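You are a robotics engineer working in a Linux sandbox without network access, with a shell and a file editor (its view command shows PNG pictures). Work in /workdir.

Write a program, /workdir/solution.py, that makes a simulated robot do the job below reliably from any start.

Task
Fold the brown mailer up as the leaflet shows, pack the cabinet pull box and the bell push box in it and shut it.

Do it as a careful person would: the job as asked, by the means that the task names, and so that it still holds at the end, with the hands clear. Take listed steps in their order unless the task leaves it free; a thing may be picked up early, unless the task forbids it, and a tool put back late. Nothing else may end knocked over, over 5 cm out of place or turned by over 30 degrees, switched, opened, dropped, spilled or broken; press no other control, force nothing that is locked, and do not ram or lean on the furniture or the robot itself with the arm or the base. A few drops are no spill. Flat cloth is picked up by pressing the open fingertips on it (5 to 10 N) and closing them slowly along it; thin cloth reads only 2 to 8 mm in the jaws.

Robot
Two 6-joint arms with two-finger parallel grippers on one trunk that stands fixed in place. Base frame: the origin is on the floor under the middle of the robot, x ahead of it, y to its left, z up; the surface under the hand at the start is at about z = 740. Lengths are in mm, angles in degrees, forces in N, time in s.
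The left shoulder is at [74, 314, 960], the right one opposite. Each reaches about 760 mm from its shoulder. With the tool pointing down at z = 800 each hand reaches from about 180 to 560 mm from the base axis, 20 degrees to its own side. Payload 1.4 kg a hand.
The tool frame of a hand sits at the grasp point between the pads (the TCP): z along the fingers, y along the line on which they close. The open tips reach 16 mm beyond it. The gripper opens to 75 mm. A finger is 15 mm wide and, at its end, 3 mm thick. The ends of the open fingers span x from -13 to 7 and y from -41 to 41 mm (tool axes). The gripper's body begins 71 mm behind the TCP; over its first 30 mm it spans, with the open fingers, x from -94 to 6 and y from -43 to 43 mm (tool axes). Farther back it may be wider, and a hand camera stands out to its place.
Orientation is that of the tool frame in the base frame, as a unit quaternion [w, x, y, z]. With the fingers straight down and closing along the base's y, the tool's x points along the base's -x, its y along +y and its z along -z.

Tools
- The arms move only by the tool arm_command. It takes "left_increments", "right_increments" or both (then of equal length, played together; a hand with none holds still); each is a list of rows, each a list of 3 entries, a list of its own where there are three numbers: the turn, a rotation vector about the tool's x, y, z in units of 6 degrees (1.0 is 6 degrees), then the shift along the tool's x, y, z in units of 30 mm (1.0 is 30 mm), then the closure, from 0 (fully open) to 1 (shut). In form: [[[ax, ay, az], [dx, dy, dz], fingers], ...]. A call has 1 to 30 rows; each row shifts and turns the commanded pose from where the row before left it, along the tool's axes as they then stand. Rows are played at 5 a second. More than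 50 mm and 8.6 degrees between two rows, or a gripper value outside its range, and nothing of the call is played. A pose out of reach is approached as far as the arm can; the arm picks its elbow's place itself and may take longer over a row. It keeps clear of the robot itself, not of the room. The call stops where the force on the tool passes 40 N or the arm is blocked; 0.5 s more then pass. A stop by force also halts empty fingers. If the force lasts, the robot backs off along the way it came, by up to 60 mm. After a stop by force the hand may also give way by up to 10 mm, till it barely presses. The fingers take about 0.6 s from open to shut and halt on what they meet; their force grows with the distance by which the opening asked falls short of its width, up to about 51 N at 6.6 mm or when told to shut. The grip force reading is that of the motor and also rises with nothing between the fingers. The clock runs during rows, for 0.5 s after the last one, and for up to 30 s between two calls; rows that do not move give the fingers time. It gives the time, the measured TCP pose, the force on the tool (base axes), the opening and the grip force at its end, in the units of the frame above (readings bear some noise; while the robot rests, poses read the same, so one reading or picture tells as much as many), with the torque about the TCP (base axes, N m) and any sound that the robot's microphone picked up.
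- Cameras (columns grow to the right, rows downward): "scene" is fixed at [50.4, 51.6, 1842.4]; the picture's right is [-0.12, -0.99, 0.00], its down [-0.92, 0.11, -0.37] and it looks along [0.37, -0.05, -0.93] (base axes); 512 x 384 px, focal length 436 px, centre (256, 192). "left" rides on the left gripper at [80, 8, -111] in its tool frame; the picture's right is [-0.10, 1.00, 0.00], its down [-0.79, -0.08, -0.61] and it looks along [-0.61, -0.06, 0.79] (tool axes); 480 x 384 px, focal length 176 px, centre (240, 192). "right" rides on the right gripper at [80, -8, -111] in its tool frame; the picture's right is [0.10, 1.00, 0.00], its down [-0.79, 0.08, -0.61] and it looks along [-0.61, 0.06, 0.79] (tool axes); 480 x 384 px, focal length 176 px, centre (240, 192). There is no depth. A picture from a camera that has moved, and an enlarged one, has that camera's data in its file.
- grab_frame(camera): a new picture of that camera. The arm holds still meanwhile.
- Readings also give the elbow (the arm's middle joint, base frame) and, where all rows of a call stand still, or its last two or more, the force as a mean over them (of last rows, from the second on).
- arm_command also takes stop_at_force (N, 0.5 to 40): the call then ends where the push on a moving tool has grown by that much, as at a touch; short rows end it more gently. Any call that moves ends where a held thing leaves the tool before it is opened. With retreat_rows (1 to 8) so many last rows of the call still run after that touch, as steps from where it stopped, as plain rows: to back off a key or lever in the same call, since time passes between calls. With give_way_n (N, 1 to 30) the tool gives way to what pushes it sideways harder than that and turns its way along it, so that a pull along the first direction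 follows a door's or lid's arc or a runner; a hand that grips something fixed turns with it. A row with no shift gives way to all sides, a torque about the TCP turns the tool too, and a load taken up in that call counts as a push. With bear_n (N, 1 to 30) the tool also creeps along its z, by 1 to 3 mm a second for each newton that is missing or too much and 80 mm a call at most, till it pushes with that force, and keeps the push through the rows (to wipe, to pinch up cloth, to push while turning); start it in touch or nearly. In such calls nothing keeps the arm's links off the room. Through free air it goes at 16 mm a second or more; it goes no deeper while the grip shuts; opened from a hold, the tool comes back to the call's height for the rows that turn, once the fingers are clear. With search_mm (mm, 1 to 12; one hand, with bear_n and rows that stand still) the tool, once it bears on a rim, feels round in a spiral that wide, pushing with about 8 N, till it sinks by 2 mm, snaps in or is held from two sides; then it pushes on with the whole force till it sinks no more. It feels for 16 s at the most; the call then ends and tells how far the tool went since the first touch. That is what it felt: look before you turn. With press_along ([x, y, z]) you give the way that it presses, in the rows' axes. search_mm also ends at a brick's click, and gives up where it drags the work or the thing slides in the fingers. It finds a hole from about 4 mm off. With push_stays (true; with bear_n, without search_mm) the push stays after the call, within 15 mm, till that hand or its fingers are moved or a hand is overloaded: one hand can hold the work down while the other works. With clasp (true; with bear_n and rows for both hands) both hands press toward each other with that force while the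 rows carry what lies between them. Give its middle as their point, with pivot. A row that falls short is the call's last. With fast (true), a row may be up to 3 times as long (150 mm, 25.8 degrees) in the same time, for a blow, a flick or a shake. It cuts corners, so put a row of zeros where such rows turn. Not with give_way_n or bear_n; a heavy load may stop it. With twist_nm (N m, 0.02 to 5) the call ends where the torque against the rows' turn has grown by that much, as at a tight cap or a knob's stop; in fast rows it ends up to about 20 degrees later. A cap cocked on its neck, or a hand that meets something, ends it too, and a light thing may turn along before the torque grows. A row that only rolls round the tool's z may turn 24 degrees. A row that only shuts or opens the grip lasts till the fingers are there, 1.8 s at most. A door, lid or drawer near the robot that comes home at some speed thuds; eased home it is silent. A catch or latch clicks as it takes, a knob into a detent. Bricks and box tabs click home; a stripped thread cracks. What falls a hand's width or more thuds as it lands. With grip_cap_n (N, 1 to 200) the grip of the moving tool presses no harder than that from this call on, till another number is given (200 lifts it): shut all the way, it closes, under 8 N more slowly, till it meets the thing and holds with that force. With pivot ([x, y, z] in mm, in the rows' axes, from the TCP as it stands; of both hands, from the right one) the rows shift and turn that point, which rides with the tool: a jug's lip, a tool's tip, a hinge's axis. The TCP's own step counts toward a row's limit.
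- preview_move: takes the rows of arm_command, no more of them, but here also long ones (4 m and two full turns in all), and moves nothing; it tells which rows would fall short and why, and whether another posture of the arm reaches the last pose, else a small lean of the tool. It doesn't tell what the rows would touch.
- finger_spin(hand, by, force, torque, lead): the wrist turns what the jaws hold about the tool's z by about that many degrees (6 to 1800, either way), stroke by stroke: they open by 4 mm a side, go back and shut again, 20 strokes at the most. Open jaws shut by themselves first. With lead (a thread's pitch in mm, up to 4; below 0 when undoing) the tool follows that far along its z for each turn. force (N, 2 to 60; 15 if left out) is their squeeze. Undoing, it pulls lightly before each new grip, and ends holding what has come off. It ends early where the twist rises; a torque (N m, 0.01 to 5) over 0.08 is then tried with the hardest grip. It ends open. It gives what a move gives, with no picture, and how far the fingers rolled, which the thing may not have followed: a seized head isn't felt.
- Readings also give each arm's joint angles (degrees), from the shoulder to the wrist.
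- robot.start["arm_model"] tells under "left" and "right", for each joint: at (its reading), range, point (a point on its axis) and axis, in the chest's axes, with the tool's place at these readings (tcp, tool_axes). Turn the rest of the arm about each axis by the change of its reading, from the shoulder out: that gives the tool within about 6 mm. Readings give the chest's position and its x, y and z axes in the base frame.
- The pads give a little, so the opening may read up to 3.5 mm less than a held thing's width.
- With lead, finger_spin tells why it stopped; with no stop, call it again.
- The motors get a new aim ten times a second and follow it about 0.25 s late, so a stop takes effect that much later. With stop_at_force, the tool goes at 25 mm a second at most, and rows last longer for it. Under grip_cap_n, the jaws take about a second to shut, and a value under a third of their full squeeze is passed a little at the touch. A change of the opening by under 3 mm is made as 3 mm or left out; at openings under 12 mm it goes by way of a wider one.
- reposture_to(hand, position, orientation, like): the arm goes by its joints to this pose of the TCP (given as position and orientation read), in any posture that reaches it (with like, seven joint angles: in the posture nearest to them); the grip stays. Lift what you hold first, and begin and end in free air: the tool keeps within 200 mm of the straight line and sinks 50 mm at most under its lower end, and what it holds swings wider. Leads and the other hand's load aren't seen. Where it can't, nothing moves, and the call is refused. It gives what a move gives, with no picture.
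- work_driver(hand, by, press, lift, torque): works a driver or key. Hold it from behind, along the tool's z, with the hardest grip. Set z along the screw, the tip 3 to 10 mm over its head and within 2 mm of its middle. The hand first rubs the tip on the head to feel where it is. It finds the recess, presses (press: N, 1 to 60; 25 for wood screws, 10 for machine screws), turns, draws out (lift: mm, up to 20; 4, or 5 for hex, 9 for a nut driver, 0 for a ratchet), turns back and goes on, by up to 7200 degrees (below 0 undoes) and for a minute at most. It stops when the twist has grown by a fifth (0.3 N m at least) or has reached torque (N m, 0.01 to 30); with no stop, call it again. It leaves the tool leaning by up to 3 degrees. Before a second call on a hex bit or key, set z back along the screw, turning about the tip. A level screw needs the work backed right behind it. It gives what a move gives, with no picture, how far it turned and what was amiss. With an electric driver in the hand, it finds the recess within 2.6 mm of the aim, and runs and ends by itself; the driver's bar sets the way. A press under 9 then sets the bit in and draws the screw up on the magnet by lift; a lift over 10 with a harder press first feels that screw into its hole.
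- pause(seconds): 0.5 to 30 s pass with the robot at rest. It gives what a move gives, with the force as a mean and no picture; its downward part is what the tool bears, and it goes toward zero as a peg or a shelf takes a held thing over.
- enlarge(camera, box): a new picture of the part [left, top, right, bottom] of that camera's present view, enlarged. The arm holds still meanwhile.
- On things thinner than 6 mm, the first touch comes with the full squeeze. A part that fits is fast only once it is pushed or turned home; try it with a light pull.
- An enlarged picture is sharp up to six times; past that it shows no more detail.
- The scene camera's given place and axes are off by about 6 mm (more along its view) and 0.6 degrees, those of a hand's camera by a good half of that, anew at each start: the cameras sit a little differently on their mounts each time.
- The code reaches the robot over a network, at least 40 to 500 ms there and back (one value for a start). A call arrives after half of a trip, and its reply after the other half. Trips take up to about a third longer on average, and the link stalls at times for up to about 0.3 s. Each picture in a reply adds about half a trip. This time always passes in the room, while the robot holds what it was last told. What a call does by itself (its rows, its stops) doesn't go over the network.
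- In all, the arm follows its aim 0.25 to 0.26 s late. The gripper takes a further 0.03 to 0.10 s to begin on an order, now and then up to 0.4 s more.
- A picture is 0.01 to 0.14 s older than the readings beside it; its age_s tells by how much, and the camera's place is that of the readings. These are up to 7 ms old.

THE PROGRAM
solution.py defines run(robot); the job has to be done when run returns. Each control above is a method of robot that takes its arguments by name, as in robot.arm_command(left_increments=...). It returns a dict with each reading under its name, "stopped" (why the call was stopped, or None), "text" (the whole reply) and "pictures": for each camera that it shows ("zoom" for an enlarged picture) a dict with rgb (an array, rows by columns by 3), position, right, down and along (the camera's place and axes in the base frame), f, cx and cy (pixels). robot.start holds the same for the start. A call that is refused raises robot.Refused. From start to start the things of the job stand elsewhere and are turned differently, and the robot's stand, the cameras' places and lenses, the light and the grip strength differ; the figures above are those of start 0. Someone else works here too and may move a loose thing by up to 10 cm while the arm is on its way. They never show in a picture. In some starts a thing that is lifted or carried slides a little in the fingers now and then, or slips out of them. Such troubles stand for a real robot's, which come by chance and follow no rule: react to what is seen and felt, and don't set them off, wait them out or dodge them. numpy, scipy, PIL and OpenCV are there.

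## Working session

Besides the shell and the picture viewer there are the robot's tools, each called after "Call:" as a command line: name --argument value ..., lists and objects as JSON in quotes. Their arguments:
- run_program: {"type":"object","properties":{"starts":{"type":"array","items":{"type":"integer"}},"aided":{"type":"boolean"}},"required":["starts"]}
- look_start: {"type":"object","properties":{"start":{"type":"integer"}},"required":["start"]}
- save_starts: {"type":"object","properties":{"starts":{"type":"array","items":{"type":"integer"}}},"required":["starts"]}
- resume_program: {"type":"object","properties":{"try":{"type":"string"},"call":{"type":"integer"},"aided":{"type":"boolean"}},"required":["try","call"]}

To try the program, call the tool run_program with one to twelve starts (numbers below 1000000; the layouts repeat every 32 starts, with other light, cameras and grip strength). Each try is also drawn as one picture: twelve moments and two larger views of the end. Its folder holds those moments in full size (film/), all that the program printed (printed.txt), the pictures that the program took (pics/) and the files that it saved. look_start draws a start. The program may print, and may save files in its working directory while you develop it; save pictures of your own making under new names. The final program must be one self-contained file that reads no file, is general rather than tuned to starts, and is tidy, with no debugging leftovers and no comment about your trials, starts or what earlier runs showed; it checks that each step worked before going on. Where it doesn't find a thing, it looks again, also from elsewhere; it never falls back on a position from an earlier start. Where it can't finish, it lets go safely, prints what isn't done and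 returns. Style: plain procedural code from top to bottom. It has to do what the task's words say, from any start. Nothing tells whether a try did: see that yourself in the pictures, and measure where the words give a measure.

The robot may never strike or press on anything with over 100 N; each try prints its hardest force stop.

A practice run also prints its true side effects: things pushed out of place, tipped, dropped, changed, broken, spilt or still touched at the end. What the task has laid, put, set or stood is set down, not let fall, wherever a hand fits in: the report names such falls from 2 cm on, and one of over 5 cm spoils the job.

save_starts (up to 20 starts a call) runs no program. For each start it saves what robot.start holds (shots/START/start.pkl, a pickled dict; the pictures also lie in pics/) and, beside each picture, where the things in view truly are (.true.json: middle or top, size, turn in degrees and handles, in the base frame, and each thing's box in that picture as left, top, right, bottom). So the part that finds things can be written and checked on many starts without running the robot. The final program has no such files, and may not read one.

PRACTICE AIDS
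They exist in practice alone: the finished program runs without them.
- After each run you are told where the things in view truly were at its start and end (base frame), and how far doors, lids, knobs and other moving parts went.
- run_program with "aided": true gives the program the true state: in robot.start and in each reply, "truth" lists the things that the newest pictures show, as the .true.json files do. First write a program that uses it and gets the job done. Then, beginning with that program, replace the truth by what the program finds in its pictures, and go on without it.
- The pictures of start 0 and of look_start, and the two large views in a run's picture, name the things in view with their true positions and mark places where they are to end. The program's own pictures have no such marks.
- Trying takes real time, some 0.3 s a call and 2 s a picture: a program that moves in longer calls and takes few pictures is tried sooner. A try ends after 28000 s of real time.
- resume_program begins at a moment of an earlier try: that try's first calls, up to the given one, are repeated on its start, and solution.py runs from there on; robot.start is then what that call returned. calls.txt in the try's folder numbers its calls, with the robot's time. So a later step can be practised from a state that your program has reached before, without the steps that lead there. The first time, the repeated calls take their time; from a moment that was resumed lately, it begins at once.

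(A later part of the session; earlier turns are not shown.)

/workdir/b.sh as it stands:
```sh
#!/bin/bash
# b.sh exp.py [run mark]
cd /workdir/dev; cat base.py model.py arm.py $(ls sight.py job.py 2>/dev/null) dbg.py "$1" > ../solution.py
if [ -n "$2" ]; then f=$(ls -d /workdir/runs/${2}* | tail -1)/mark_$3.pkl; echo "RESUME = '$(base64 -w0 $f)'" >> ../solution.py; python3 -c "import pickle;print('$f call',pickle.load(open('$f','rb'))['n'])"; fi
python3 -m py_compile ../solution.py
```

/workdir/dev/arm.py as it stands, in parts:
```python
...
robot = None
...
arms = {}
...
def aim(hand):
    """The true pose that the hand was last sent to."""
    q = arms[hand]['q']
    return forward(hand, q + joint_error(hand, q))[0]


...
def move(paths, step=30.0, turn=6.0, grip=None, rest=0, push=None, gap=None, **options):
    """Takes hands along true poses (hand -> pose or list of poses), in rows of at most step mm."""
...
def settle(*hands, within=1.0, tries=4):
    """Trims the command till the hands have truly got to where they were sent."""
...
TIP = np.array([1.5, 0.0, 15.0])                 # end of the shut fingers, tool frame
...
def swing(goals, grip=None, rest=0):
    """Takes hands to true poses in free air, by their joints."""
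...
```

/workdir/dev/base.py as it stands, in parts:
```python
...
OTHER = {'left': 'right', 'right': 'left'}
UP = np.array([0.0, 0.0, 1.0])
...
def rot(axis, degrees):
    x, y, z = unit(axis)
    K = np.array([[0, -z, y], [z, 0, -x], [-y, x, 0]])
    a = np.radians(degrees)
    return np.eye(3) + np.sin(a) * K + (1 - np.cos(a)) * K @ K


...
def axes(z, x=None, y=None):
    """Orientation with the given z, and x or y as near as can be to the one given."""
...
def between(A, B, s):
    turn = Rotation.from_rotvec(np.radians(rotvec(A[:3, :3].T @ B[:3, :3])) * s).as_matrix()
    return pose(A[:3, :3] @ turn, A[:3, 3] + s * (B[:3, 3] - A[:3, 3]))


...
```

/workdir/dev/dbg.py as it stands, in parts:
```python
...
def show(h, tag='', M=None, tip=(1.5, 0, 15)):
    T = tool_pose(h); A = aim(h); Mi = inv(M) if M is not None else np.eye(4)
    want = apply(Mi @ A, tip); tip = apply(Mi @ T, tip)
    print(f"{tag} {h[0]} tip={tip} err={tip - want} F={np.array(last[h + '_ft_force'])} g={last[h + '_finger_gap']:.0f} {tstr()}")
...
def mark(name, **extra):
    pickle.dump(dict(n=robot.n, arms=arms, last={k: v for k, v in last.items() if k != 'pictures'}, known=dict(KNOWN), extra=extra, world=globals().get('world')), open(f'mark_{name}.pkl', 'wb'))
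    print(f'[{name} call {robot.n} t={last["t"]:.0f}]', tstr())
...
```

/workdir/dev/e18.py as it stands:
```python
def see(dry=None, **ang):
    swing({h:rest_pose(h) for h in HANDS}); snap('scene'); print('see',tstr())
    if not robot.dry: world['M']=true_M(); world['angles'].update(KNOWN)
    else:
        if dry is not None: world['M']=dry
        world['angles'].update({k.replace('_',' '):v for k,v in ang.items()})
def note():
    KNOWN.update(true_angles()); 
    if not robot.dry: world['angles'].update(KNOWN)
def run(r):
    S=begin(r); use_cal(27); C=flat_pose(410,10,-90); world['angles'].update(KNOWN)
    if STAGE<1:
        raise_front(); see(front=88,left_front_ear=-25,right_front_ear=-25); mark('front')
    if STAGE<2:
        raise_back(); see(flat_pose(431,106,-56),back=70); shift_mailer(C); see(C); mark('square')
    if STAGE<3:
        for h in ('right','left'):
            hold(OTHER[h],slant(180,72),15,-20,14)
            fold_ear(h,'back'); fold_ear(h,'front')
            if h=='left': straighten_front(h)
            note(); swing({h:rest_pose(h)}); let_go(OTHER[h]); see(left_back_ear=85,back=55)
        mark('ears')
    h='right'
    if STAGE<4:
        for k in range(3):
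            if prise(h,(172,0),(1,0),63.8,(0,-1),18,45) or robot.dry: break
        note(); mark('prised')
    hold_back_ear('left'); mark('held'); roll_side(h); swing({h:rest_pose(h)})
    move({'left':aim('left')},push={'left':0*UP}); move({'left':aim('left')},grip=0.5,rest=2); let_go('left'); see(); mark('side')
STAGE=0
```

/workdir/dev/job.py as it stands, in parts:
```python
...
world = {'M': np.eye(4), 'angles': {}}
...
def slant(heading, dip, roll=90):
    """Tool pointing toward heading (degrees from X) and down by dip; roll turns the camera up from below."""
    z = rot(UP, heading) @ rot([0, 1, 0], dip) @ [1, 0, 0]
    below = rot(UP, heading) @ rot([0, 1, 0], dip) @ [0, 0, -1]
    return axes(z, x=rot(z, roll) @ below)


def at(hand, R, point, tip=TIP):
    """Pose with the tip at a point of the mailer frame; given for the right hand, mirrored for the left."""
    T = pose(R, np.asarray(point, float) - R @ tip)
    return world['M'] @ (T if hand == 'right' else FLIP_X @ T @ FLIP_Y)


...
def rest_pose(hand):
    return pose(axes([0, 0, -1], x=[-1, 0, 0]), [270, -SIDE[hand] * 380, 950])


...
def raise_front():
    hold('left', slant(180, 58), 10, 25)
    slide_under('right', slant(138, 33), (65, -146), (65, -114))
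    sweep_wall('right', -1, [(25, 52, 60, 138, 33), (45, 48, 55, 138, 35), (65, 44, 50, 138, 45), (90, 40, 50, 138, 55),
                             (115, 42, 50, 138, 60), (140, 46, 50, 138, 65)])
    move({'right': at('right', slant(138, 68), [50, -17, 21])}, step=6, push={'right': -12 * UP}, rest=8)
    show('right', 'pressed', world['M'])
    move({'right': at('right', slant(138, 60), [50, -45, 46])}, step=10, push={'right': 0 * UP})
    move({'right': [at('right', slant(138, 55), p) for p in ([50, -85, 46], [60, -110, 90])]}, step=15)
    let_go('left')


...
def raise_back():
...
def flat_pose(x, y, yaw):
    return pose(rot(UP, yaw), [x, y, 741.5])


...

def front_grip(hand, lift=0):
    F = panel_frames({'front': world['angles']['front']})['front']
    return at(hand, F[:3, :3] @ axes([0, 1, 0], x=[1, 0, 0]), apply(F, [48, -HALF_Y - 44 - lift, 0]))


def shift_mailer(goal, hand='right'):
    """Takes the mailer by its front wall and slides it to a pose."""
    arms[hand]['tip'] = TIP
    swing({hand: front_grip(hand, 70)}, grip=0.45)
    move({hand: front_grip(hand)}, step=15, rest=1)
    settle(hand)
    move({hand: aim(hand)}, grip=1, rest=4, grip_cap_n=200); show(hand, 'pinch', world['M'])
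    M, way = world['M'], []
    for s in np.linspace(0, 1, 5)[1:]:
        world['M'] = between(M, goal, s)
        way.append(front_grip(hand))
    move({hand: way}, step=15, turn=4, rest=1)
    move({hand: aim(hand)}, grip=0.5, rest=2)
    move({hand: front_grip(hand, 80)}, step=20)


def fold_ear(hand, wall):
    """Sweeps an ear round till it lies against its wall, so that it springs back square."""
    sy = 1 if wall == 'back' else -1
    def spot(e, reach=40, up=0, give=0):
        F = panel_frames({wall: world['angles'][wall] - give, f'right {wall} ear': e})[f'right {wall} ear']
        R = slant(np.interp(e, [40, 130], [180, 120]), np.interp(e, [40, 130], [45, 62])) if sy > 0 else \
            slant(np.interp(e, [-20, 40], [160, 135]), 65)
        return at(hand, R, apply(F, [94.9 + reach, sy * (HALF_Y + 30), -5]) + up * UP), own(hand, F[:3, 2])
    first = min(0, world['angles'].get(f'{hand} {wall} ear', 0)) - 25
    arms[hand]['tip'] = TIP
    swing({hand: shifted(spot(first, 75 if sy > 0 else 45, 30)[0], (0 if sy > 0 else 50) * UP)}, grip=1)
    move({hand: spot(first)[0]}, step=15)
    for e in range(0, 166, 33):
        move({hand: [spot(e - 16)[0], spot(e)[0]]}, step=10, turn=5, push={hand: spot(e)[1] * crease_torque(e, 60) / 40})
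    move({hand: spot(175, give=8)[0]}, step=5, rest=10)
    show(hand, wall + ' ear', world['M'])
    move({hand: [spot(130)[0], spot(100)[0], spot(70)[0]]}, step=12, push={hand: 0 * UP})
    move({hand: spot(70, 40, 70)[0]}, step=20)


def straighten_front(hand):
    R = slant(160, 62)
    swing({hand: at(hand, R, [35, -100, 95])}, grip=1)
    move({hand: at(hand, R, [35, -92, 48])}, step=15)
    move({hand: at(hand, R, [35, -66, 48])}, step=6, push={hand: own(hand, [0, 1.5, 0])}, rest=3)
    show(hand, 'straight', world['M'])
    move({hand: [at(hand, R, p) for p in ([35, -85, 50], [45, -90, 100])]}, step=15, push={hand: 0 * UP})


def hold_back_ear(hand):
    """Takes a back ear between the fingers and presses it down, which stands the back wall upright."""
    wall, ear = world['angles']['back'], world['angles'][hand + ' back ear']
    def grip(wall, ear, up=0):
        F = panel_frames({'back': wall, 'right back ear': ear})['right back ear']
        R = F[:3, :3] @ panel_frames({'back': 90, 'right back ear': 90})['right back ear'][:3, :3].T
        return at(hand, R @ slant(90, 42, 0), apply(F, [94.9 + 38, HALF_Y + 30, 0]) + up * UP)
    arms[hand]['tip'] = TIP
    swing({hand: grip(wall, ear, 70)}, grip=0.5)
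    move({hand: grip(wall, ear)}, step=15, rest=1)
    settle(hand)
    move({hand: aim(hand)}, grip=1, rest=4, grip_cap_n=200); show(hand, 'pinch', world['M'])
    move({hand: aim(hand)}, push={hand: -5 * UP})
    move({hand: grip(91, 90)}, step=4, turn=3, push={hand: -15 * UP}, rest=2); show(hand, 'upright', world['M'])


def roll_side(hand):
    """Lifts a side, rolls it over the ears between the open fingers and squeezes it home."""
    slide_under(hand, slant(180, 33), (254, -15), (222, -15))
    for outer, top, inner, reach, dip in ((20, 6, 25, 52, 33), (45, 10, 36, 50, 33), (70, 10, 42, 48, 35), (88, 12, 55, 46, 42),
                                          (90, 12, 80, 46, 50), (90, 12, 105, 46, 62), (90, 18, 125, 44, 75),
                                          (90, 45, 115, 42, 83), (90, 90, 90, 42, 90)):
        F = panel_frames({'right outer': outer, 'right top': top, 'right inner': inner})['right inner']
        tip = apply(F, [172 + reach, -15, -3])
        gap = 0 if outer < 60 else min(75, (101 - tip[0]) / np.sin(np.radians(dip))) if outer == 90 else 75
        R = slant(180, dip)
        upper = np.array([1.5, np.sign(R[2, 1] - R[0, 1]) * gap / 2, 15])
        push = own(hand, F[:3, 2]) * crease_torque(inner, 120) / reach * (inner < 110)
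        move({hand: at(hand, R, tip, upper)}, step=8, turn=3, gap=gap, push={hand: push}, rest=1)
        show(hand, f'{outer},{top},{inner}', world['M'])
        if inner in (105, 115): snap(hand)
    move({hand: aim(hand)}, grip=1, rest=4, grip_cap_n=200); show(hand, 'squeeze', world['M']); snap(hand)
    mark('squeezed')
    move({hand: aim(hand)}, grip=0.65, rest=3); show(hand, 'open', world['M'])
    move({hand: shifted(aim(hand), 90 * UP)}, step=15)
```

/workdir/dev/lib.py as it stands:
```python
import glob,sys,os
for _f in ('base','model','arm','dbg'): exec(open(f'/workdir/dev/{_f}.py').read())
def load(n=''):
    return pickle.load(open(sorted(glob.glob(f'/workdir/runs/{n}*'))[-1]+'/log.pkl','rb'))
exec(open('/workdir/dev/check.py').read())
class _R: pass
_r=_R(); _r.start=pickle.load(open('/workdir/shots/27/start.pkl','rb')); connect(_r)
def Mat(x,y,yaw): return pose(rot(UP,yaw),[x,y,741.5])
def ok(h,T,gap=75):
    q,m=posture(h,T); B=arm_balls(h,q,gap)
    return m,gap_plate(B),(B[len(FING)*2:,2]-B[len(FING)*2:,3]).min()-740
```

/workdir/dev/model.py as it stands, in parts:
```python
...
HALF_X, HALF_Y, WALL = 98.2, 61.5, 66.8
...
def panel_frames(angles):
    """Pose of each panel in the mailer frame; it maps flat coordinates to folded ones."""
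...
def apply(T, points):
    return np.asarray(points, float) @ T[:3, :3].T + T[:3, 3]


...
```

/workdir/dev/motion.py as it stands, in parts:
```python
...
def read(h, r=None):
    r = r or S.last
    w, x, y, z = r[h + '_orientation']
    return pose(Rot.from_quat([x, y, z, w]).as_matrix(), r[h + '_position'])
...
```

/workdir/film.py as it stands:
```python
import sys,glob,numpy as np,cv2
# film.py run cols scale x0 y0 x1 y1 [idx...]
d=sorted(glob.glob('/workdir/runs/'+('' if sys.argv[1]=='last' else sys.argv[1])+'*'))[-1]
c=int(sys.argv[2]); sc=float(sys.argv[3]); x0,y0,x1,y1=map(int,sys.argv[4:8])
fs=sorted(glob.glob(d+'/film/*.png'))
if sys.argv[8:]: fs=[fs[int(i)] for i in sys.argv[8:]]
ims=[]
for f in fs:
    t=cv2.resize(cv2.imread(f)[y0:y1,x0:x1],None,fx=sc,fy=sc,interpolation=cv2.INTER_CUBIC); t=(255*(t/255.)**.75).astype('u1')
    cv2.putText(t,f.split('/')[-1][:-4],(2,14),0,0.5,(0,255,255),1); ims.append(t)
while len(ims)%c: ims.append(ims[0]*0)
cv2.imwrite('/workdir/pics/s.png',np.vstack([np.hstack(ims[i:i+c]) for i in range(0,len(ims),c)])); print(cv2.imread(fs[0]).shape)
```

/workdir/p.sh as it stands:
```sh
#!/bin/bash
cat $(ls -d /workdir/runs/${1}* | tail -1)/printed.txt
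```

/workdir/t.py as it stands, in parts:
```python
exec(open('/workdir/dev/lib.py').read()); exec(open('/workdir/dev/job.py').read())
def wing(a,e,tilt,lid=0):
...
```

Call:
resume_program --try "029_start27" --call 82 --aided true

```text
start 27: the program ran to its end; ended at 493 s after 185 calls; force stops 0; side effects: none; picture: runs/033_start27/film.png
truly, at the start (base frame, mm): brown mailer middle [400.0, 18.0, 741.0], turned -85.0 degrees; cabinet pull box middle [483.0, 303.0, 750.0], turned 154.0 degrees; brown mailer inside top [404.0, 18.0, 743.0], turned -85.0 degrees; bell push box middle [556.0, -218.0, 750.0], turned -144.0 degrees; brown mailer left inner wall middle [384.0, 223.0, 741.0], turned to 0.0 degrees (shut 90.0, open 0.0); brown mailer right inner wall middle [417.0, -186.0, 741.0], turned to 0.0 degrees (shut 90.0, open 0.0); brown mailer left wall top middle [387.0, 186.0, 741.0], turned to 0.0 degrees (shut 90.0, open 0.0); brown mailer right wall top middle [414.0, -150.0, 741.0], turned to 0.0 degrees (shut 90.0, open 0.0); leaflet middle [755.0, -404.0, 873.0], turned -91.0 degrees; brown mailer left outer wall middle [390.0, 150.0, 741.0], turned to 0.0 degrees (shut 90.0, open 0.0); brown mailer right front ear middle [317.0, -112.0, 741.0], turned to -0.0 degrees (shut 90.0, open 0.0)
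truly, at the end (base frame, mm): brown mailer middle [447.0, 9.0, 741.0], turned -88.0 degrees; cabinet pull box middle [403.0, 520.0, 750.0], turned -180.0 degrees; brown mailer inside top [451.0, 9.0, 743.0], turned -88.0 degrees; bell push box middle [556.0, -218.0, 750.0], turned -144.0 degrees; brown mailer left inner wall middle [440.0, 214.0, 743.0], turned to -0.0 degrees (shut 90.0, open 0.0); brown mailer left front ear middle [379.0, 129.0, 774.0], turned to 3.0 degrees (shut 90.0, open 0.0); brown mailer left wall top middle [442.0, 178.0, 742.0], turned to 0.9 degrees (shut 90.0, open 0.0); brown mailer right inner wall middle [455.0, -193.0, 756.0], turned to 21.6 degrees (shut 90.0, open 0.0); brown mailer right front ear middle [386.0, -116.0, 773.0], turned to 1.2 degrees (shut 90.0, open 0.0); brown mailer left outer wall middle [443.0, 141.0, 742.0], turned to 0.3 degrees (shut 90.0, open 0.0); brown mailer right wall top middle [453.0, -160.0, 742.0], turned to 2.6 degrees (shut 90.0, open 0.0); brown mailer left back ear middle [494.0, 107.0, 782.0], turned to 86.2 degrees (shut 90.0, open 0.0); brown mailer right outer wall middle [452.0, -123.0, 742.0], turned to 0.3 degrees (shut 90.0, open 0.0); brown mailer left lid wing middle [559.0, 125.0, 857.0], turned to -2.7 degrees (shut 90.0, open 0.0); brown mailer right back ear middle [501.0, -84.0, 782.0], turned to 90.2 degrees (shut 90.0, open 0.0); brown mailer front wall middle [381.0, 7.0, 774.0], turned to 82.1 degrees (shut 90.0, open 0.0)
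truly, parts that move: brown mailer left inner wall turns from 90 (shut) to 0 (open) degrees: 0 at the start, 0 to 0 on the way, -0 at the end; brown mailer right inner wall turns from 90 (shut) to 0 (open) degrees: 0 at the start, 0 to 46.7 on the way, 21.6 at the end; brown mailer left wall top turns from 90 (shut) to 0 (open) degrees: 0 at the start, 0 to 3.4 on the way, 0.9 at the end; brown mailer right wall top turns from 90 (shut) to 0 (open) degrees: 0 at the start, -0.6 to 13.5 on the way, 2.6 at the end; brown mailer left outer wall turns from 90 (shut) to 0 (open) degrees: 0 at the start, -4.4 to 1.2 on the way, 0.3 at the end; brown mailer right front ear turns from 90 (shut) to 0 (open) degrees: -0 at the start, -41.4 to 21.4 on the way, 1.2 at the end; brown mailer left front ear turns from 90 (shut) to 0 (open) degrees: -0 at the start, -41.4 to 16.8 on the way, 3 at the end; brown mailer right outer wall turns from 90 (shut) to 0 (open) degrees: 0 at the start, -2.4 to 2.3 on the way, 0.3 at the end
.3  0.2 15.8] g=2 435,8,742,-91,0 back=90 LBE=88 LFE=3 LT=1 LW=-3 RFE=1 RI=18
[held call 238 t=446] 435,8,742,-91,0 back=90 LBE=88 LFE=3 LT=1 LW=-3 RFE=1 RI=18
under r tip=[224.2 -16.5   0.7] err=[ 2.2 -1.5 -0.3] F=[ 3.3 -4.3 -2.1] g=0 435,8,742,-91,0 back=91 front=82 LBE=88 LFE=3 LT=1 LW=-3 RFE=1 RI=18
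20,6,25 r tip=[203.4 -17.9  59.4] err=[ 1.1 -2.9 -5. ] F=[ 4.6 -3.6 -3.5] g=0 435,8,743,-91,1 back=92 front=82 LBE=88 LFE=3 LT=1 LW=-3 RFE=1 RI=44 RO=2 RT=14
45,10,36 r tip=[148.3 -17.9 101.1] err=[-3.3 -2.9 -1.9] F=[ 5.3 -1.6 -0.9] g=0 433,10,742,-92,0 back=91 LBE=89 LFE=3 LT=1 LW=-3 RBE=90 RFE=1 RI=22 RT=2 RW=-2
70,10,42 r tip=[118.  -18.6  82.3] err=[-2.9 -3.6  1. ] F=[ 0.2 -1.1  2.8] g=75 433,10,742,-92,0 back=91 LBE=89 LFE=3 LT=1 LW=-3 RBE=90 RFE=1 RI=22 RT=2 RW=-2
88,12,55 r tip=[99.3  8.3 74.9] err=[15.3 23.3  6.9] F=[-0.8 -9.6  6.1] g=75 441,26,742,-91,0 back=92 LBE=92 LFE=3 LT=1 LW=-3 RBE=90 RFE=1 RI=22 RT=2 RW=-10
90,12,80 r tip=[80.6 15.2 67.8] err=[ 4.8 30.2 13.9] F=[-2.7 -6.5  6.5] g=66 441,28,742,-91,0 back=92 LBE=92 LFE=3 LT=1 LW=-3 RBE=90 RFE=1 RI=22 RT=2 RW=-48
90,12,105 r tip=[ 88.8 -20.8  34.6] err=[11.1 -5.8 -8.5] F=[-6.3 -1.7  0.7] g=53 444,26,742,-89,0 back=92 LBE=91 LFE=3 LT=1 LW=-3 RBE=90 RFE=1 RI=22 RT=2
90,18,125 r tip=[ 88.3 -20.6  37.1] err=[ 4.2 -5.6  1.5] F=[-8.3 -4.3  1.7] g=34 445,25,742,-88,0 back=92 front=82 LBE=90 LFE=3 LT=1 LW=-3 RBE=90 RFE=1 RI=22 RT=2
90,45,115 r tip=[ 92.6 -18.8  34.4] err=[ 4.  -3.8  2.5] F=[-6.8 -4.6  1.4] g=25 446,24,742,-88,0 back=92 front=82 LBE=89 LFE=3 LT=1 LW=-3 RBE=90 RFE=1 RI=22 RT=2
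  >> the right forearm leant on something, up to 6 N
90,90,90 r tip=[116.5 -12.2  29. ] err=[21.8  2.8  4. ] F=[-6.  -5.5  1.3] g=12 448,23,742,-87,0 back=92 LBE=88 LFE=3 LT=1 LW=-3 RBE=90 RFE=1 RI=22 RT=2
  >> the right forearm leant on something, up to 4 N
squeeze r tip=[117.4 -12.9  28.4] err=[22.7  2.1  3.4] F=[-5.9 -5.9  1.9] g=0 448,23,742,-87,0 back=92 LBE=88 LFE=3 LT=1 LW=-3 RBE=90 RFE=1 RI=22 RT=2
[squeezed call 258 t=477] 448,23,742,-87,0 back=92 LBE=88 LFE=3 LT=1 LW=-3 RBE=90 RFE=1 RI=22 RT=2
  >> the right forearm leant on something, up to 5 N
open r tip=[117.8 -12.4  28.6] err=[23.1  2.6  3.6] F=[-4.2 -6.7  1.7] g=26 448,23,742,-87,0 back=92 LBE=88 LFE=3 LT=1 LW=-3 RBE=90 RFE=1 RI=22 RT=2
  >> the right forearm leant on something, up to 5 N
see 447,9,741,-88,0 front=82 LBE=86 LFE=3 LW=-3 RBE=90 RFE=1 RI=22 RT=3
[side call 267 t=492] 447,9,741,-88,0 front=82 LBE=86 LFE=3 LW=-3 RBE=90 RFE=1 RI=22 RT=3
```

```bash
cd /workdir; ./p.sh 033 | cut -c1-170 | head -52 | grep -v "^[0-9]* l tip"; python3 film.py last 4 1.3 190 90 430 330
```

```text
under r tip=[  64.2 -132.8    1. ] err=[ -0.8 -18.8   0. ] F=[ -9.6 -12.6  10.6] g=0 417,108,741,-59,0 front=20 LW=18 RFE=-1
25 r tip=[  64.1 -126.7   13.2] err=[  4.1 -15.9  -4.3] F=[ -6.6 -10.3   0.9] g=0 417,108,741,-59,0 front=31
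45 r tip=[ 58.9 -95.2  39.9] err=[3.9 3.8 9.5] F=[-3.2 -6.1 -0.8] g=0 417,108,741,-59,0 front=68 RFE=5
65 r tip=[ 57.8 -71.4  43.2] err=[ 7.8 13.2  5.4] F=[-1.6 -4.3 -3.6] g=0 417,108,741,-59,0 front=91 RFE=2
90 r tip=[ 48.1 -45.3  56.3] err=[-1.9 21.2 16.3] F=[-7.3 -3.1  2. ] g=0 417,108,741,-58,0 front=112 RFE=2
115 r tip=[ 50.4 -32.   47. ] err=[ 0.4 16.3  6.8] F=[-7.2 -3.9  2.4] g=0 417,108,741,-58,0 front=127
140 r tip=[ 49.8 -23.5  40.4] err=[-0.2  5.9  7. ] F=[-8.6 -6.4  6.4] g=0 417,108,741,-58,0 front=138 LFE=-5 RFE=-5
pressed r tip=[ 49.4 -17.4  28.6] err=[-0.6 -0.4  7.6] F=[-3.6 -5.3 14.7] g=0 417,108,741,-58,0 front=151 LFE=-41 RFE=-41
see 418,107,741,-58,0 front=82 LFE=-23 LW=18 RFE=-23
[front call 106 t=195] 418,107,741,-58,0 front=82 LFE=-23 LW=18 RFE=-23
in l tip=[-113.4  193.9   12.2] err=[-3.   1.9 -1.2] F=[ 4.7  5.6 -1.4] g=28 418,107,741,-58,0 front=82 LFE=-23 LW=18 RFE=-23
pinch l tip=[-112.3  193.9   10.8] err=[-1.9  1.9 -2.6] F=[ 5.   6.1 -0.7] g=2 418,107,741,-58,0 front=82 LFE=-23 LW=29 RFE=-23
alone l tip=[-117.    61.1  129.2] err=[-3.3  7.  -1.1] F=[-0.5  0.2  9.1] g=2 418,107,743,-58,1 back=83 LW=-8 lid=12 RFE=-23
back l tip=[-113.3   92.5  130.9] err=[0.6 5.2 3. ] F=[-0.1 -1.2 -2.2] g=2 436,107,742,-55,0 back=79 LBE=-1 LW=-3 lid=-1 RFE=-23
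see 436,107,741,-54,0 back=70 front=81 LBE=-1 LFE=-23 LW=-3 RFE=-23
pinch r tip=[ 47.5 -67.2  43.1] err=[-0.5  0.9 -0.4] F=[-1.1  0.   3.4] g=2 435,107,741,-55,0 back=70 front=81 LBE=-1 LFE=-23 RBE=-1 RFE=-23
see 415,9,742,-90,0 LBE=-1 LFE=-23 LW=-3 RBE=-1 RFE=-23
[square call 149 t=278] 415,9,742,-90,0 LBE=-1 LFE=-23 LW=-3 RBE=-1 RFE=-23
back ear r tip=[57.8 77.8 34.1] err=[2.3 9.7 3.6] F=[-6.6 -2.   1.5] g=0 415,9,741,-90,0 back=42 front=77 LBE=-1 LFE=-23 lid=-1 RBE=162 RFE=-23
front ear r tip=[ 69.9 -86.6  16. ] err=[ 14.4 -24.6 -15.2] F=[ 2.9 -0.4 -1.6] g=0 415,10,741,-90,0 back=52 front=96 LBE=-1 LFE=-23 lid=-1 RBE=90 RFE=18 RT=1
see 423,10,742,-86,0 front=82 LBE=-1 LFE=-23 LW=-3 RBE=90 RFE=3 RT=1
back ear l tip=[-59.3  81.7  24.3] err=[-3.8  4.5 -2.6] F=[-7.   2.1  1.9] g=0 423,10,741,-86,0 back=33 front=82 LBE=172 LFE=-23 LW=-3 lid=-1 RBE=90 RFE=3 RT=1
front ear l tip=[-73.7 -87.5  15.5] err=[-18.2 -26.1 -15.7] F=[1.8 1.7 0.2] g=0 424,9,742,-86,0 back=46 front=99 LBE=97 LFE=16 LT=1 RBE=90 RFE=1 RT=1
straight l tip=[-33.6 -58.1  48.4] err=[1.4 7.9 0.4] F=[-5.9  0.7  1.2] g=0 434,10,741,-92,0 back=47 front=99 LBE=97 LFE=3 LT=1 lid=-1 RBE=90 RFE=1 RT=1
see 434,10,742,-92,0 front=83 LBE=97 LFE=3 LT=1 LW=-3 RBE=90 RFE=1 RT=1
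[ears call 215 t=401] 434,10,742,-92,0 front=83 LBE=97 LFE=3 LT=1 LW=-3 RBE=90 RFE=1 RT=1
  prise 63.6 60.8 434,6,742,-91,0 back=47 front=82 LBE=97 LFE=3 lid=-1 RBE=112 RFE=1 RI=47
[prised call 229 t=430] 433,8,742,-92,0 back=47 front=82 LBE=97 lid=-1 RBE=90 RFE=1 RI=18
pinch l tip=[-90.1  53.4  48.7] err=[ 0.3 -0.7  1.1] F=[-1.1  0.7  2.1] g=2 433,9,742,-92,0 back=47 LBE=96 LFE=3 LT=1 LW=-3 lid=-1 RBE=90 RFE=1 RI=18
upright l tip=[-95.2  14.1  26.9] err=[-0.3 -8.9 -2.4] F=[-2.3  0.2 15.8] g=2 435,8,742,-91,0 back=90 LBE=88 LFE=3 LT=1 LW=-3 RFE=1 RI=18
[held call 238 t=446] 435,8,742,-91,0 back=90 LBE=88 LFE=3 LT=1 LW=-3 RFE=1 RI=18
under r tip=[224.2 -16.5   0.7] err=[ 2.2 -1.5 -0.3] F=[ 3.3 -4.3 -2.1] g=0 435,8,742,-91,0 back=91 front=82 LBE=88 LFE=3 LT=1 LW=-3 RFE=1 RI=18
20,6,25 r tip=[203.4 -17.9  59.4] err=[ 1.1 -2.9 -5. ] F=[ 4.6 -3.6 -3.5] g=0 435,8,743,-91,1 back=92 front=82 LBE=88 LFE=3 LT=1 LW=-3 RFE=1 RI=44 RO=2 RT=14
45,10,36 r tip=[148.3 -17.9 101.1] err=[-3.3 -2.9 -1.9] F=[ 5.3 -1.6 -0.9] g=0 433,10,742,-92,0 back=91 LBE=89 LFE=3 LT=1 LW=-3 RBE=90 RFE=1 RI=22 RT=2 RW=-2
70,10,42 r tip=[118.  -18.6  82.3] err=[-2.9 -3.6  1. ] F=[ 0.2 -1.1  2.8] g=75 433,10,742,-92,0 back=91 LBE=89 LFE=3 LT=1 LW=-3 RBE=90 RFE=1 RI=22 RT=2 RW=-2
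88,12,55 r tip=[99.3  8.3 74.9] err=[15.3 23.3  6.9] F=[-0.8 -9.6  6.1] g=75 441,26,742,-91,0 back=92 LBE=92 LFE=3 LT=1 LW=-3 RBE=90 RFE=1 RI=22 RT=2 RW=-10
90,12,80 r tip=[80.6 15.2 67.8] err=[ 4.8 30.2 13.9] F=[-2.7 -6.5  6.5] g=66 441,28,742,-91,0 back=92 LBE=92 LFE=3 LT=1 LW=-3 RBE=90 RFE=1 RI=22 RT=2 RW=-48
90,12,105 r tip=[ 88.8 -20.8  34.6] err=[11.1 -5.8 -8.5] F=[-6.3 -1.7  0.7] g=53 444,26,742,-89,0 back=92 LBE=91 LFE=3 LT=1 LW=-3 RBE=90 RFE=1 RI=22 RT=2
90,18,125 r tip=[ 88.3 -20.6  37.1] err=[ 4.2 -5.6  1.5] F=[-8.3 -4.3  1.7] g=34 445,25,742,-88,0 back=92 front=82 LBE=90 LFE=3 LT=1 LW=-3 RBE=90 RFE=1 RI=22 RT=2
90,45,115 r tip=[ 92.6 -18.8  34.4] err=[ 4.  -3.8  2.5] F=[-6.8 -4.6  1.4] g=25 446,24,742,-88,0 back=92 front=82 LBE=89 LFE=3 LT=1 LW=-3 RBE=90 RFE=1 RI=22 RT=2
  >> the right forearm leant on something, up to 6 N
90,90,90 r tip=[116.5 -12.2  29. ] err=[21.8  2.8  4. ] F=[-6.  -5.5  1.3] g=12 448,23,742,-87,0 back=92 LBE=88 LFE=3 LT=1 LW=-3 RBE=90 RFE=1 RI=22 RT=2
(400, 640, 3)
```

View /workdir/pics/s.png

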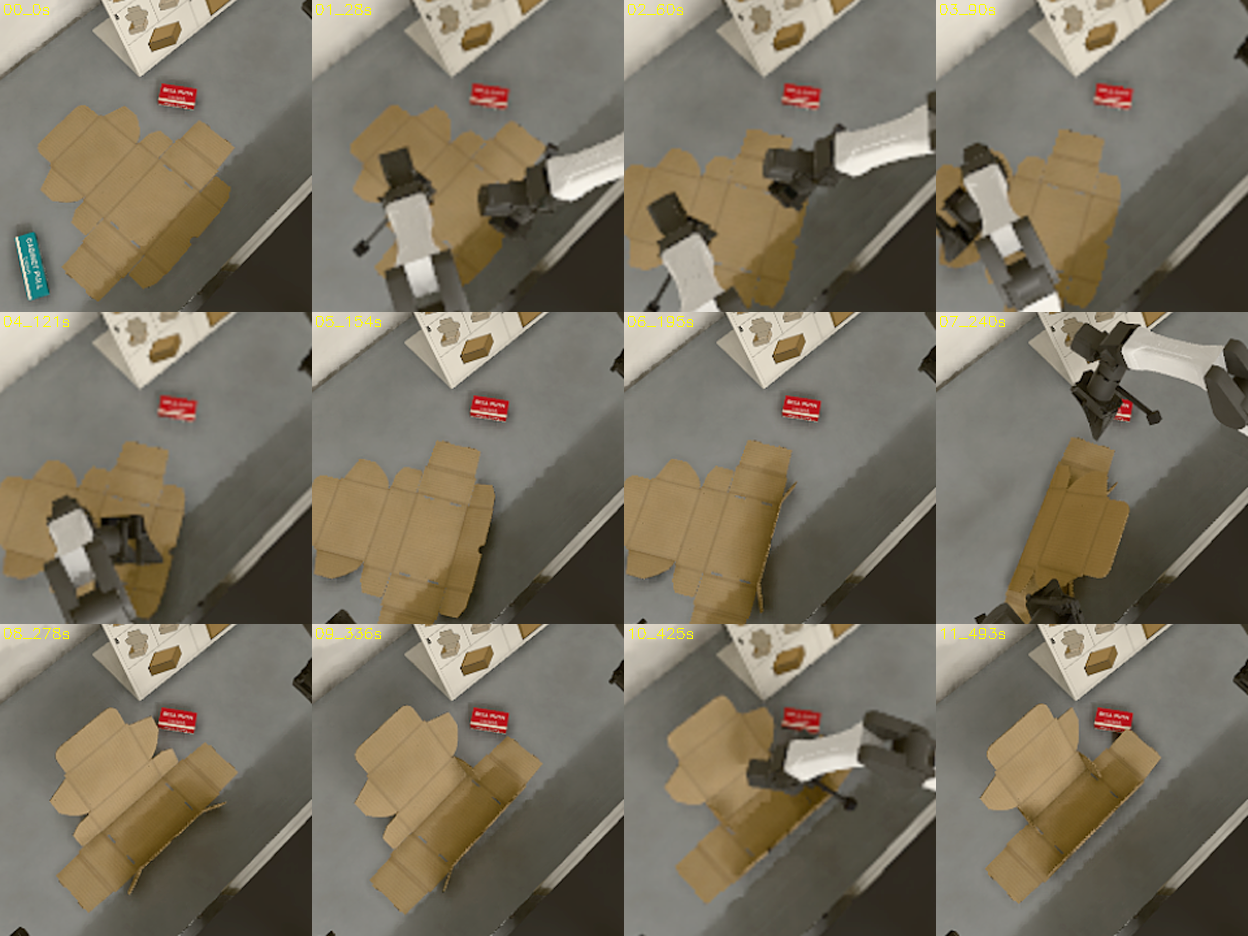

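```bash
cd /workdir
python3 - <<'E'
s=open('dev/job.py').read()
a=s.index("def front_grip"); b=s.index("def fold_ear")
s=s[:a]+'''def front_grip(hand, lift=0):
    F = panel_frames({'front': world['angles']['front']})['front']
    return at(hand, F[:3, :3] @ axes([0, 1, 0], x=[1, 0, 0]), apply(F, [66, -HALF_Y - 42 - lift, 0]))


def take_front(hand):
    arms[hand]['tip'] = TIP
    swing({hand: front_grip(hand, 70)}, grip=0.45)
    move({hand: front_grip(hand)}, step=15, rest=1)
    settle(hand)
    move({hand: aim(hand)}, grip=1, rest=4, grip_cap_n=200); show(hand, 'pinch', world['M'])


def lean_front(hand, angle, force=12):
    world['angles']['front'] = angle
    move({hand: aim(hand)}, push={hand: -force * UP})
    move({hand: front_grip(hand)}, step=6, turn=4, rest=1); show(hand, 'lean', world['M'])


def leave_front(hand):
    move({hand: aim(hand)}, push={hand: 0 * UP})
    move({hand: aim(hand)}, grip=0.5, rest=2)
    move({hand: front_grip(hand, 80)}, step=20)


def shift_mailer(hand, goal):
    """Slides the mailer to a pose by its front wall."""
    M, way = world['M'], []
    for s in np.linspace(0, 1, 5)[1:]:
        world['M'] = between(M, goal, s)
        way.append(front_grip(hand))
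    move({hand: way}, step=15, turn=4, rest=1)


'''+s[b:]
a=s.index("def straighten_front"); b=s.index("def hold_back_ear")
s=s[:a]+s[b:]
s=s.replace("[50, -17, 21])}, step=6, push={'right': -12 * UP}, rest=8)","[50, -14, 17])}, step=6, push={'right': -15 * UP}, rest=10)")
s=s.replace("""        R = slant(180, dip)
        upper""","""        R = slant(180, dip) @ rot([0, 1, 0], np.interp(outer, [20, 70], [0, -22]))
        upper""")
s=s.replace("tip = apply(F, [172 + reach, -15, -3])","tip = apply(F, [172 + reach, -15 - outer / 12, -3])")
s=s.replace("move({hand: spot(175, give=8)[0]}, step=5, rest=10)","move({hand: spot(175, give=8 * (sy > 0))[0]}, step=5, rest=10)")
s=s.replace("slant(np.interp(e, [-20, 40], [160, 135]), 65)","slant(np.interp(e, [-20, 40], [165, 150]), 60)")
open('dev/job.py','w').write(s)
s=open('dev/e18.py').read()
a=s.index("    if STAGE<2"); b=s.index("    h='right'\n")
s=s[:a]+'''    if STAGE<2:
        raise_back(); see(flat_pose(431,106,-56),back=70); take_front('right'); shift_mailer('right',C); leave_front('right'); see(C); mark('square')
    if STAGE<3:
        for h in ('right','left'):
            take_front(OTHER[h]); lean_front(OTHER[h],74)
            fold_ear(h,'back'); fold_ear(h,'front')
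            swing({h:rest_pose(h)}); lean_front(OTHER[h],92); leave_front(OTHER[h])
            note(); see(left_back_ear=85,back=55)
        mark('ears')
'''+s[b:]
open('dev/e18.py','w').write(s)
E
python3 - <<'E'
exec(open('/workdir/dev/lib.py').read()); exec(open('/workdir/dev/job.py').read())
for t in (22,-22):
    R=slant(180,90)@rot([0,1,0],t); print(t,R[:,2],R[:,0])
E
./b.sh e18.py 029 prised; python3 dry.py 27 | cut -c1-200 | grep -v "tip=" | head -40
```

```text
22 [-0.  -0.4 -0.9] [ 0.  -0.9  0.4]
-22 [-0.   0.4 -0.9] [-0.  -0.9 -0.4]
/workdir/runs/029_start27/mark_prised.pkl call 82
see 416,108,742,-59,0 front=25 LW=18
[front call 102 t=193] 416,108,742,-59,0 front=25 LW=18
  !! call 40 arms,plate,jl,jr [331.  54.   4.  27.] [  -2.    1.  154.    9.   40. -114.] 
  !! call 41 arms,plate,jl,jr [333.  26.   4.  27.] [   5.   -2.  164.   -4.   48. -112.] 
  !! call 42 arms,plate,jl,jr [319.  41.   4.  27.] [-17.  23. 138. -27.  21. -30.] 
see 416,108,742,-59,0 front=25 LW=18
see 416,108,742,-59,0 front=25 LW=18
[square call 140 t=271] 416,108,742,-59,0 front=25 LW=18
  !! call 66 arms,plate,jl,jr [17. 82. 58. 35.]  
  !! call 67 arms,plate,jl,jr [22. 82. 58. 34.]  
  !! call 69 arms,plate,jl,jr [14. 82. 58. 36.]  
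see 416,108,742,-59,0 front=25 LW=18
  !! call 100 arms,plate,jl,jr [ 9. 92. 37. 58.]  
  !! call 101 arms,plate,jl,jr [15. 92. 36. 58.]  
  !! call 102 arms,plate,jl,jr [22. 92. 36. 58.]  
  !! call 103 arms,plate,jl,jr [ 7. 92. 38. 58.]  
  !! call 106 arms,plate,jl,jr [83. 16. 37. 58.]  
see 416,108,742,-59,0 front=25 LW=18
[ears call 210 t=404] 416,108,742,-59,0 front=25 LW=18
  prise 0.0 0.0 416,108,742,-59,0 front=25 LW=18
[prised call 220 t=424] 416,108,742,-59,0 front=25 LW=18
[held call 225 t=436] 416,108,742,-59,0 front=25 LW=18
[squeezed call 241 t=463] 416,108,742,-59,0 front=25 LW=18
see 416,108,742,-59,0 front=25 LW=18
[side call 250 t=479] 416,108,742,-59,0 front=25 LW=18
dry ok, t= 479.0
```

```bash
cd /workdir; sed -i 's/F\[:3, :3\] @ axes(\[0, 1, 0\], x=\[1, 0, 0\]), apply(F, \[66,/F[:3, :3] @ axes([-0.4, 1, 0], x=[1, 0, 0]), apply(F, [55,/' dev/job.py; ./b.sh e18.py 029 prised; python3 dry.py 27 | cut -c1-200 | grep -v "tip=\|^see" | head -40
```

```text
/workdir/runs/029_start27/mark_prised.pkl call 82
[front call 102 t=193] 416,108,742,-59,0 front=25 LW=18
  !! call 40 arms,plate,jl,jr [331.  54.   4.  27.] [  -2.    1.  154.    9.   40. -114.] 
  !! call 41 arms,plate,jl,jr [333.  26.   4.  27.] [   5.   -2.  164.   -4.   48. -112.] 
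  !! call 42 arms,plate,jl,jr [319.  41.   4.  27.] [-17.  23. 138. -27.  21. -30.] 
[square call 140 t=271] 416,108,742,-59,0 front=25 LW=18
  !! call 106 arms,plate,jl,jr [132.  16.  37.  45.]  
[ears call 210 t=405] 416,108,742,-59,0 front=25 LW=18
  prise 0.0 0.0 416,108,742,-59,0 front=25 LW=18
[prised call 220 t=425] 416,108,742,-59,0 front=25 LW=18
[held call 225 t=436] 416,108,742,-59,0 front=25 LW=18
[squeezed call 241 t=464] 416,108,742,-59,0 front=25 LW=18
[side call 250 t=479] 416,108,742,-59,0 front=25 LW=18
dry ok, t= 479.4
```

Call:
resume_program --try "029_start27" --call 82 --aided true

```text
start 27: the program ran to its end; ended at 517 s after 197 calls; force stops 1, the hardest at 42 N; side effects: none; picture: runs/034_start27/film.png
truly, at the start (base frame, mm): brown mailer middle [400.0, 18.0, 741.0], turned -85.0 degrees; cabinet pull box middle [483.0, 303.0, 750.0], turned 154.0 degrees; brown mailer inside top [404.0, 18.0, 743.0], turned -85.0 degrees; bell push box middle [556.0, -218.0, 750.0], turned -144.0 degrees; brown mailer left inner wall middle [384.0, 223.0, 741.0], turned to 0.0 degrees (shut 90.0, open 0.0); brown mailer right inner wall middle [417.0, -186.0, 741.0], turned to 0.0 degrees (shut 90.0, open 0.0); brown mailer left wall top middle [387.0, 186.0, 741.0], turned to 0.0 degrees (shut 90.0, open 0.0); brown mailer right wall top middle [414.0, -150.0, 741.0], turned to 0.0 degrees (shut 90.0, open 0.0); leaflet middle [755.0, -404.0, 873.0], turned -91.0 degrees; brown mailer left outer wall middle [390.0, 150.0, 741.0], turned to 0.0 degrees (shut 90.0, open 0.0); brown mailer right front ear middle [317.0, -112.0, 741.0], turned to -0.0 degrees (shut 90.0, open 0.0)
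truly, at the end (base frame, mm): brown mailer middle [435.0, -27.0, 741.0], turned -93.0 degrees; cabinet pull box middle [403.0, 520.0, 750.0], turned -180.0 degrees; brown mailer inside top [439.0, -28.0, 743.0], turned -93.0 degrees; bell push box middle [556.0, -218.0, 750.0], turned -144.0 degrees; brown mailer right inner wall middle [429.0, -153.0, 828.0], turned to 63.9 degrees (shut 90.0, open 0.0); brown mailer right wall top middle [428.0, -169.0, 797.0], turned to 5.1 degrees (shut 90.0, open 0.0); brown mailer left inner wall middle [445.0, 177.0, 742.0], turned to 0.0 degrees (shut 90.0, open 0.0); brown mailer right outer wall middle [429.0, -146.0, 768.0], turned to 52.2 degrees (shut 90.0, open 0.0); brown mailer right front ear middle [393.0, -119.0, 776.0], turned to 92.9 degrees (shut 90.0, open 0.0); brown mailer left front ear middle [363.0, 95.0, 772.0], turned to -28.6 degrees (shut 90.0, open 0.0); brown mailer left wall top middle [443.0, 141.0, 742.0], turned to 0.1 degrees (shut 90.0, open 0.0); brown mailer right back ear middle [482.0, -126.0, 783.0], turned to 87.7 degrees (shut 90.0, open 0.0); brown mailer right lid wing middle [552.0, -145.0, 854.0], turned to -0.8 degrees (shut 90.0, open 0.0); brown mailer left outer wall middle [441.0, 104.0, 742.0], turned to 0.0 degrees (shut 90.0, open 0.0); brown mailer left back ear middle [518.0, 91.0, 770.0], turned to -0.8 degrees (shut 90.0, open 0.0); brown mailer front wall middle [370.0, -24.0, 775.0], turned to 84.5 degrees (shut 90.0, open 0.0)
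truly, parts that move: brown mailer left inner wall turns from 90 (shut) to 0 (open) degrees: 0 at the start, 0 to 0 on the way, 0 at the end; brown mailer right inner wall turns from 90 (shut) to 0 (open) degrees: 0 at the start, -0.2 to 111 on the way, 63.9 at the end; brown mailer left wall top turns from 90 (shut) to 0 (open) degrees: 0 at the start, 0 to 0.1 on the way, 0.1 at the end; brown mailer right wall top turns from 90 (shut) to 0 (open) degrees: 0 at the start, -0.6 to 13.4 on the way, 5.1 at the end; brown mailer left outer wall turns from 90 (shut) to 0 (open) degrees: 0 at the start, 0 to 3 on the way, 0 at the end; brown mailer right front ear turns from 90 (shut) to 0 (open) degrees: -0 at the start, -75.7 to 164.4 on the way, 92.9 at the end; brown mailer left back ear turns from 90 (shut) to 0 (open) degrees: 0.1 at the start, -5.3 to 0.1 on the way, -0.8 at the end; brown mailer left front ear turns from 90 (shut) to 0 (open) degrees: 0 at the start, -75.7 to 0 on the way, -28.6 at the end
6.0 mm and 6.0 degrees)
pinch l tip=[-107.8  118.2  129. ] err=[-0.1 -1.9 -3.7] F=[-4.   1.6  1.2] g=0 434,-23,742,-93,0 back=56 LW=-2 RBE=94 RFE=92 RI=17
upright l tip=[-121.7    6.7    2.8] err=[-26.8 -16.3 -26.6] F=[-1.  6. 14.] g=0 434,-23,742,-93,0 back=56 front=86 LFE=-28 RBE=94 RFE=92 RI=17
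[held call 250 t=464] 434,-23,742,-93,0 back=56 front=86 LFE=-28 RBE=94 RFE=92 RI=17
under r tip=[225.1 -15.9   1.1] err=[ 3.1 -0.9  0.1] F=[ 2.7 -5.  -0.6] g=0 434,-23,742,-93,0 back=56 front=86 LFE=-28 LW=-2 RFE=92 RI=17
20,6,25 r tip=[199.8 -17.8  60.6] err=[-2.5 -1.1 -3.9] F=[ 5.  -3.7 -4. ] g=0 434,-23,745,-93,2 back=56 front=86 LFE=-28 LO=2 RBE=94 RFE=92 RI=27 RO=14 RT=5
45,10,36 r tip=[149.8 -21.2 102.5] err=[-1.8 -2.5 -0.5] F=[ 4.6 -3.3 -1.5] g=0 434,-23,745,-93,2 back=56 front=86 LFE=-28 LO=2 RBE=94 RFE=92 RI=38 RO=41 RT=10
70,10,42 r tip=[118.1 -28.4  82. ] err=[-2.9 -7.6  0.7] F=[ 2.4 -2.1 -1.9] g=75 434,-23,741,-93,0 back=56 front=86 LFE=-28 RBE=94 RFE=92 RI=39 RO=70 RT=10
88,12,55 r tip=[ 82.1 -26.9  70.4] err=[-1.9 -4.6  2.5] F=[-3.9 -2.3  1.4] g=75 434,-23,741,-93,0 back=56 front=86 LFE=-28 RBE=94 RFE=92 RI=43 RO=90 RT=12
90,12,80 r tip=[ 76.4 -26.7  54.9] err=[ 0.6 -4.2  0.9] F=[-5.6 -4.2  5.2] g=66 434,-23,741,-93,0 back=56 front=86 LFE=-28 RBE=95 RFE=108 RI=70 RO=91 RT=13
90,12,105 r tip=[ 73.6 -26.   55.2] err=[-4.1 -3.5 12.1] F=[-5.7 -6.7 12.3] g=55 434,-23,741,-93,0 back=57 front=84 LFE=-28 RBE=97 RFE=147 RI=85 RO=94 RT=5
90,18,125 r tip=[ 72.6 -25.2  58.6] err=[-11.5  -2.7  23. ] F=[-8.2 -8.4 17.5] g=50 434,-23,741,-93,0 back=58 front=84 LFE=-28 RBE=98 RFE=161 RI=85 RO=94 RT=8
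90,45,115 r tip=[ 73.2 -24.5  60.6] err=[-15.4  -2.   28.8] F=[-9.3 -6.2 17.7] g=46 434,-23,741,-93,0 back=59 front=84 LFE=-28 RBE=97 RFE=147 RI=91 RO=94 RT=5
90,90,90 r tip=[ 77.2 -23.3  60.4] err=[-17.5  -0.8  35.4] F=[-9.5 -3.3 21.8] g=45 434,-23,741,-93,0 back=60 front=84 LFE=-28 RBE=95 RFE=130 RI=96 RO=93 RT=6
squeeze r tip=[ 86.3 -22.6  59. ] err=[-8.4 -0.1 34. ] F=[-9.6 -4.  22.4] g=30 434,-23,741,-93,0 back=62 front=84 LFE=-28 RBE=90 RFE=93 RI=111 RO=90 RT=4
[squeezed call 270 t=501] 434,-23,741,-93,0 back=62 front=84 LFE=-28 RBE=90 RFE=93 RI=111 RO=90 RT=4
open r tip=[ 86.1 -22.5  59.1] err=[-8.6 -0.  34.1] F=[-9.9 -2.7 21.5] g=30 434,-23,741,-93,0 back=62 front=84 LFE=-28 RBE=91 RFE=93 RI=108 RO=90 RT=8
see 435,-27,741,-93,0 front=84 LFE=-29 RBE=88 RFE=93 RI=64 RO=52 RT=5
[side call 279 t=517] 435,-27,741,-93,0 front=84 LFE=-29 RBE=88 RFE=93 RI=64 RO=52 RT=5
```

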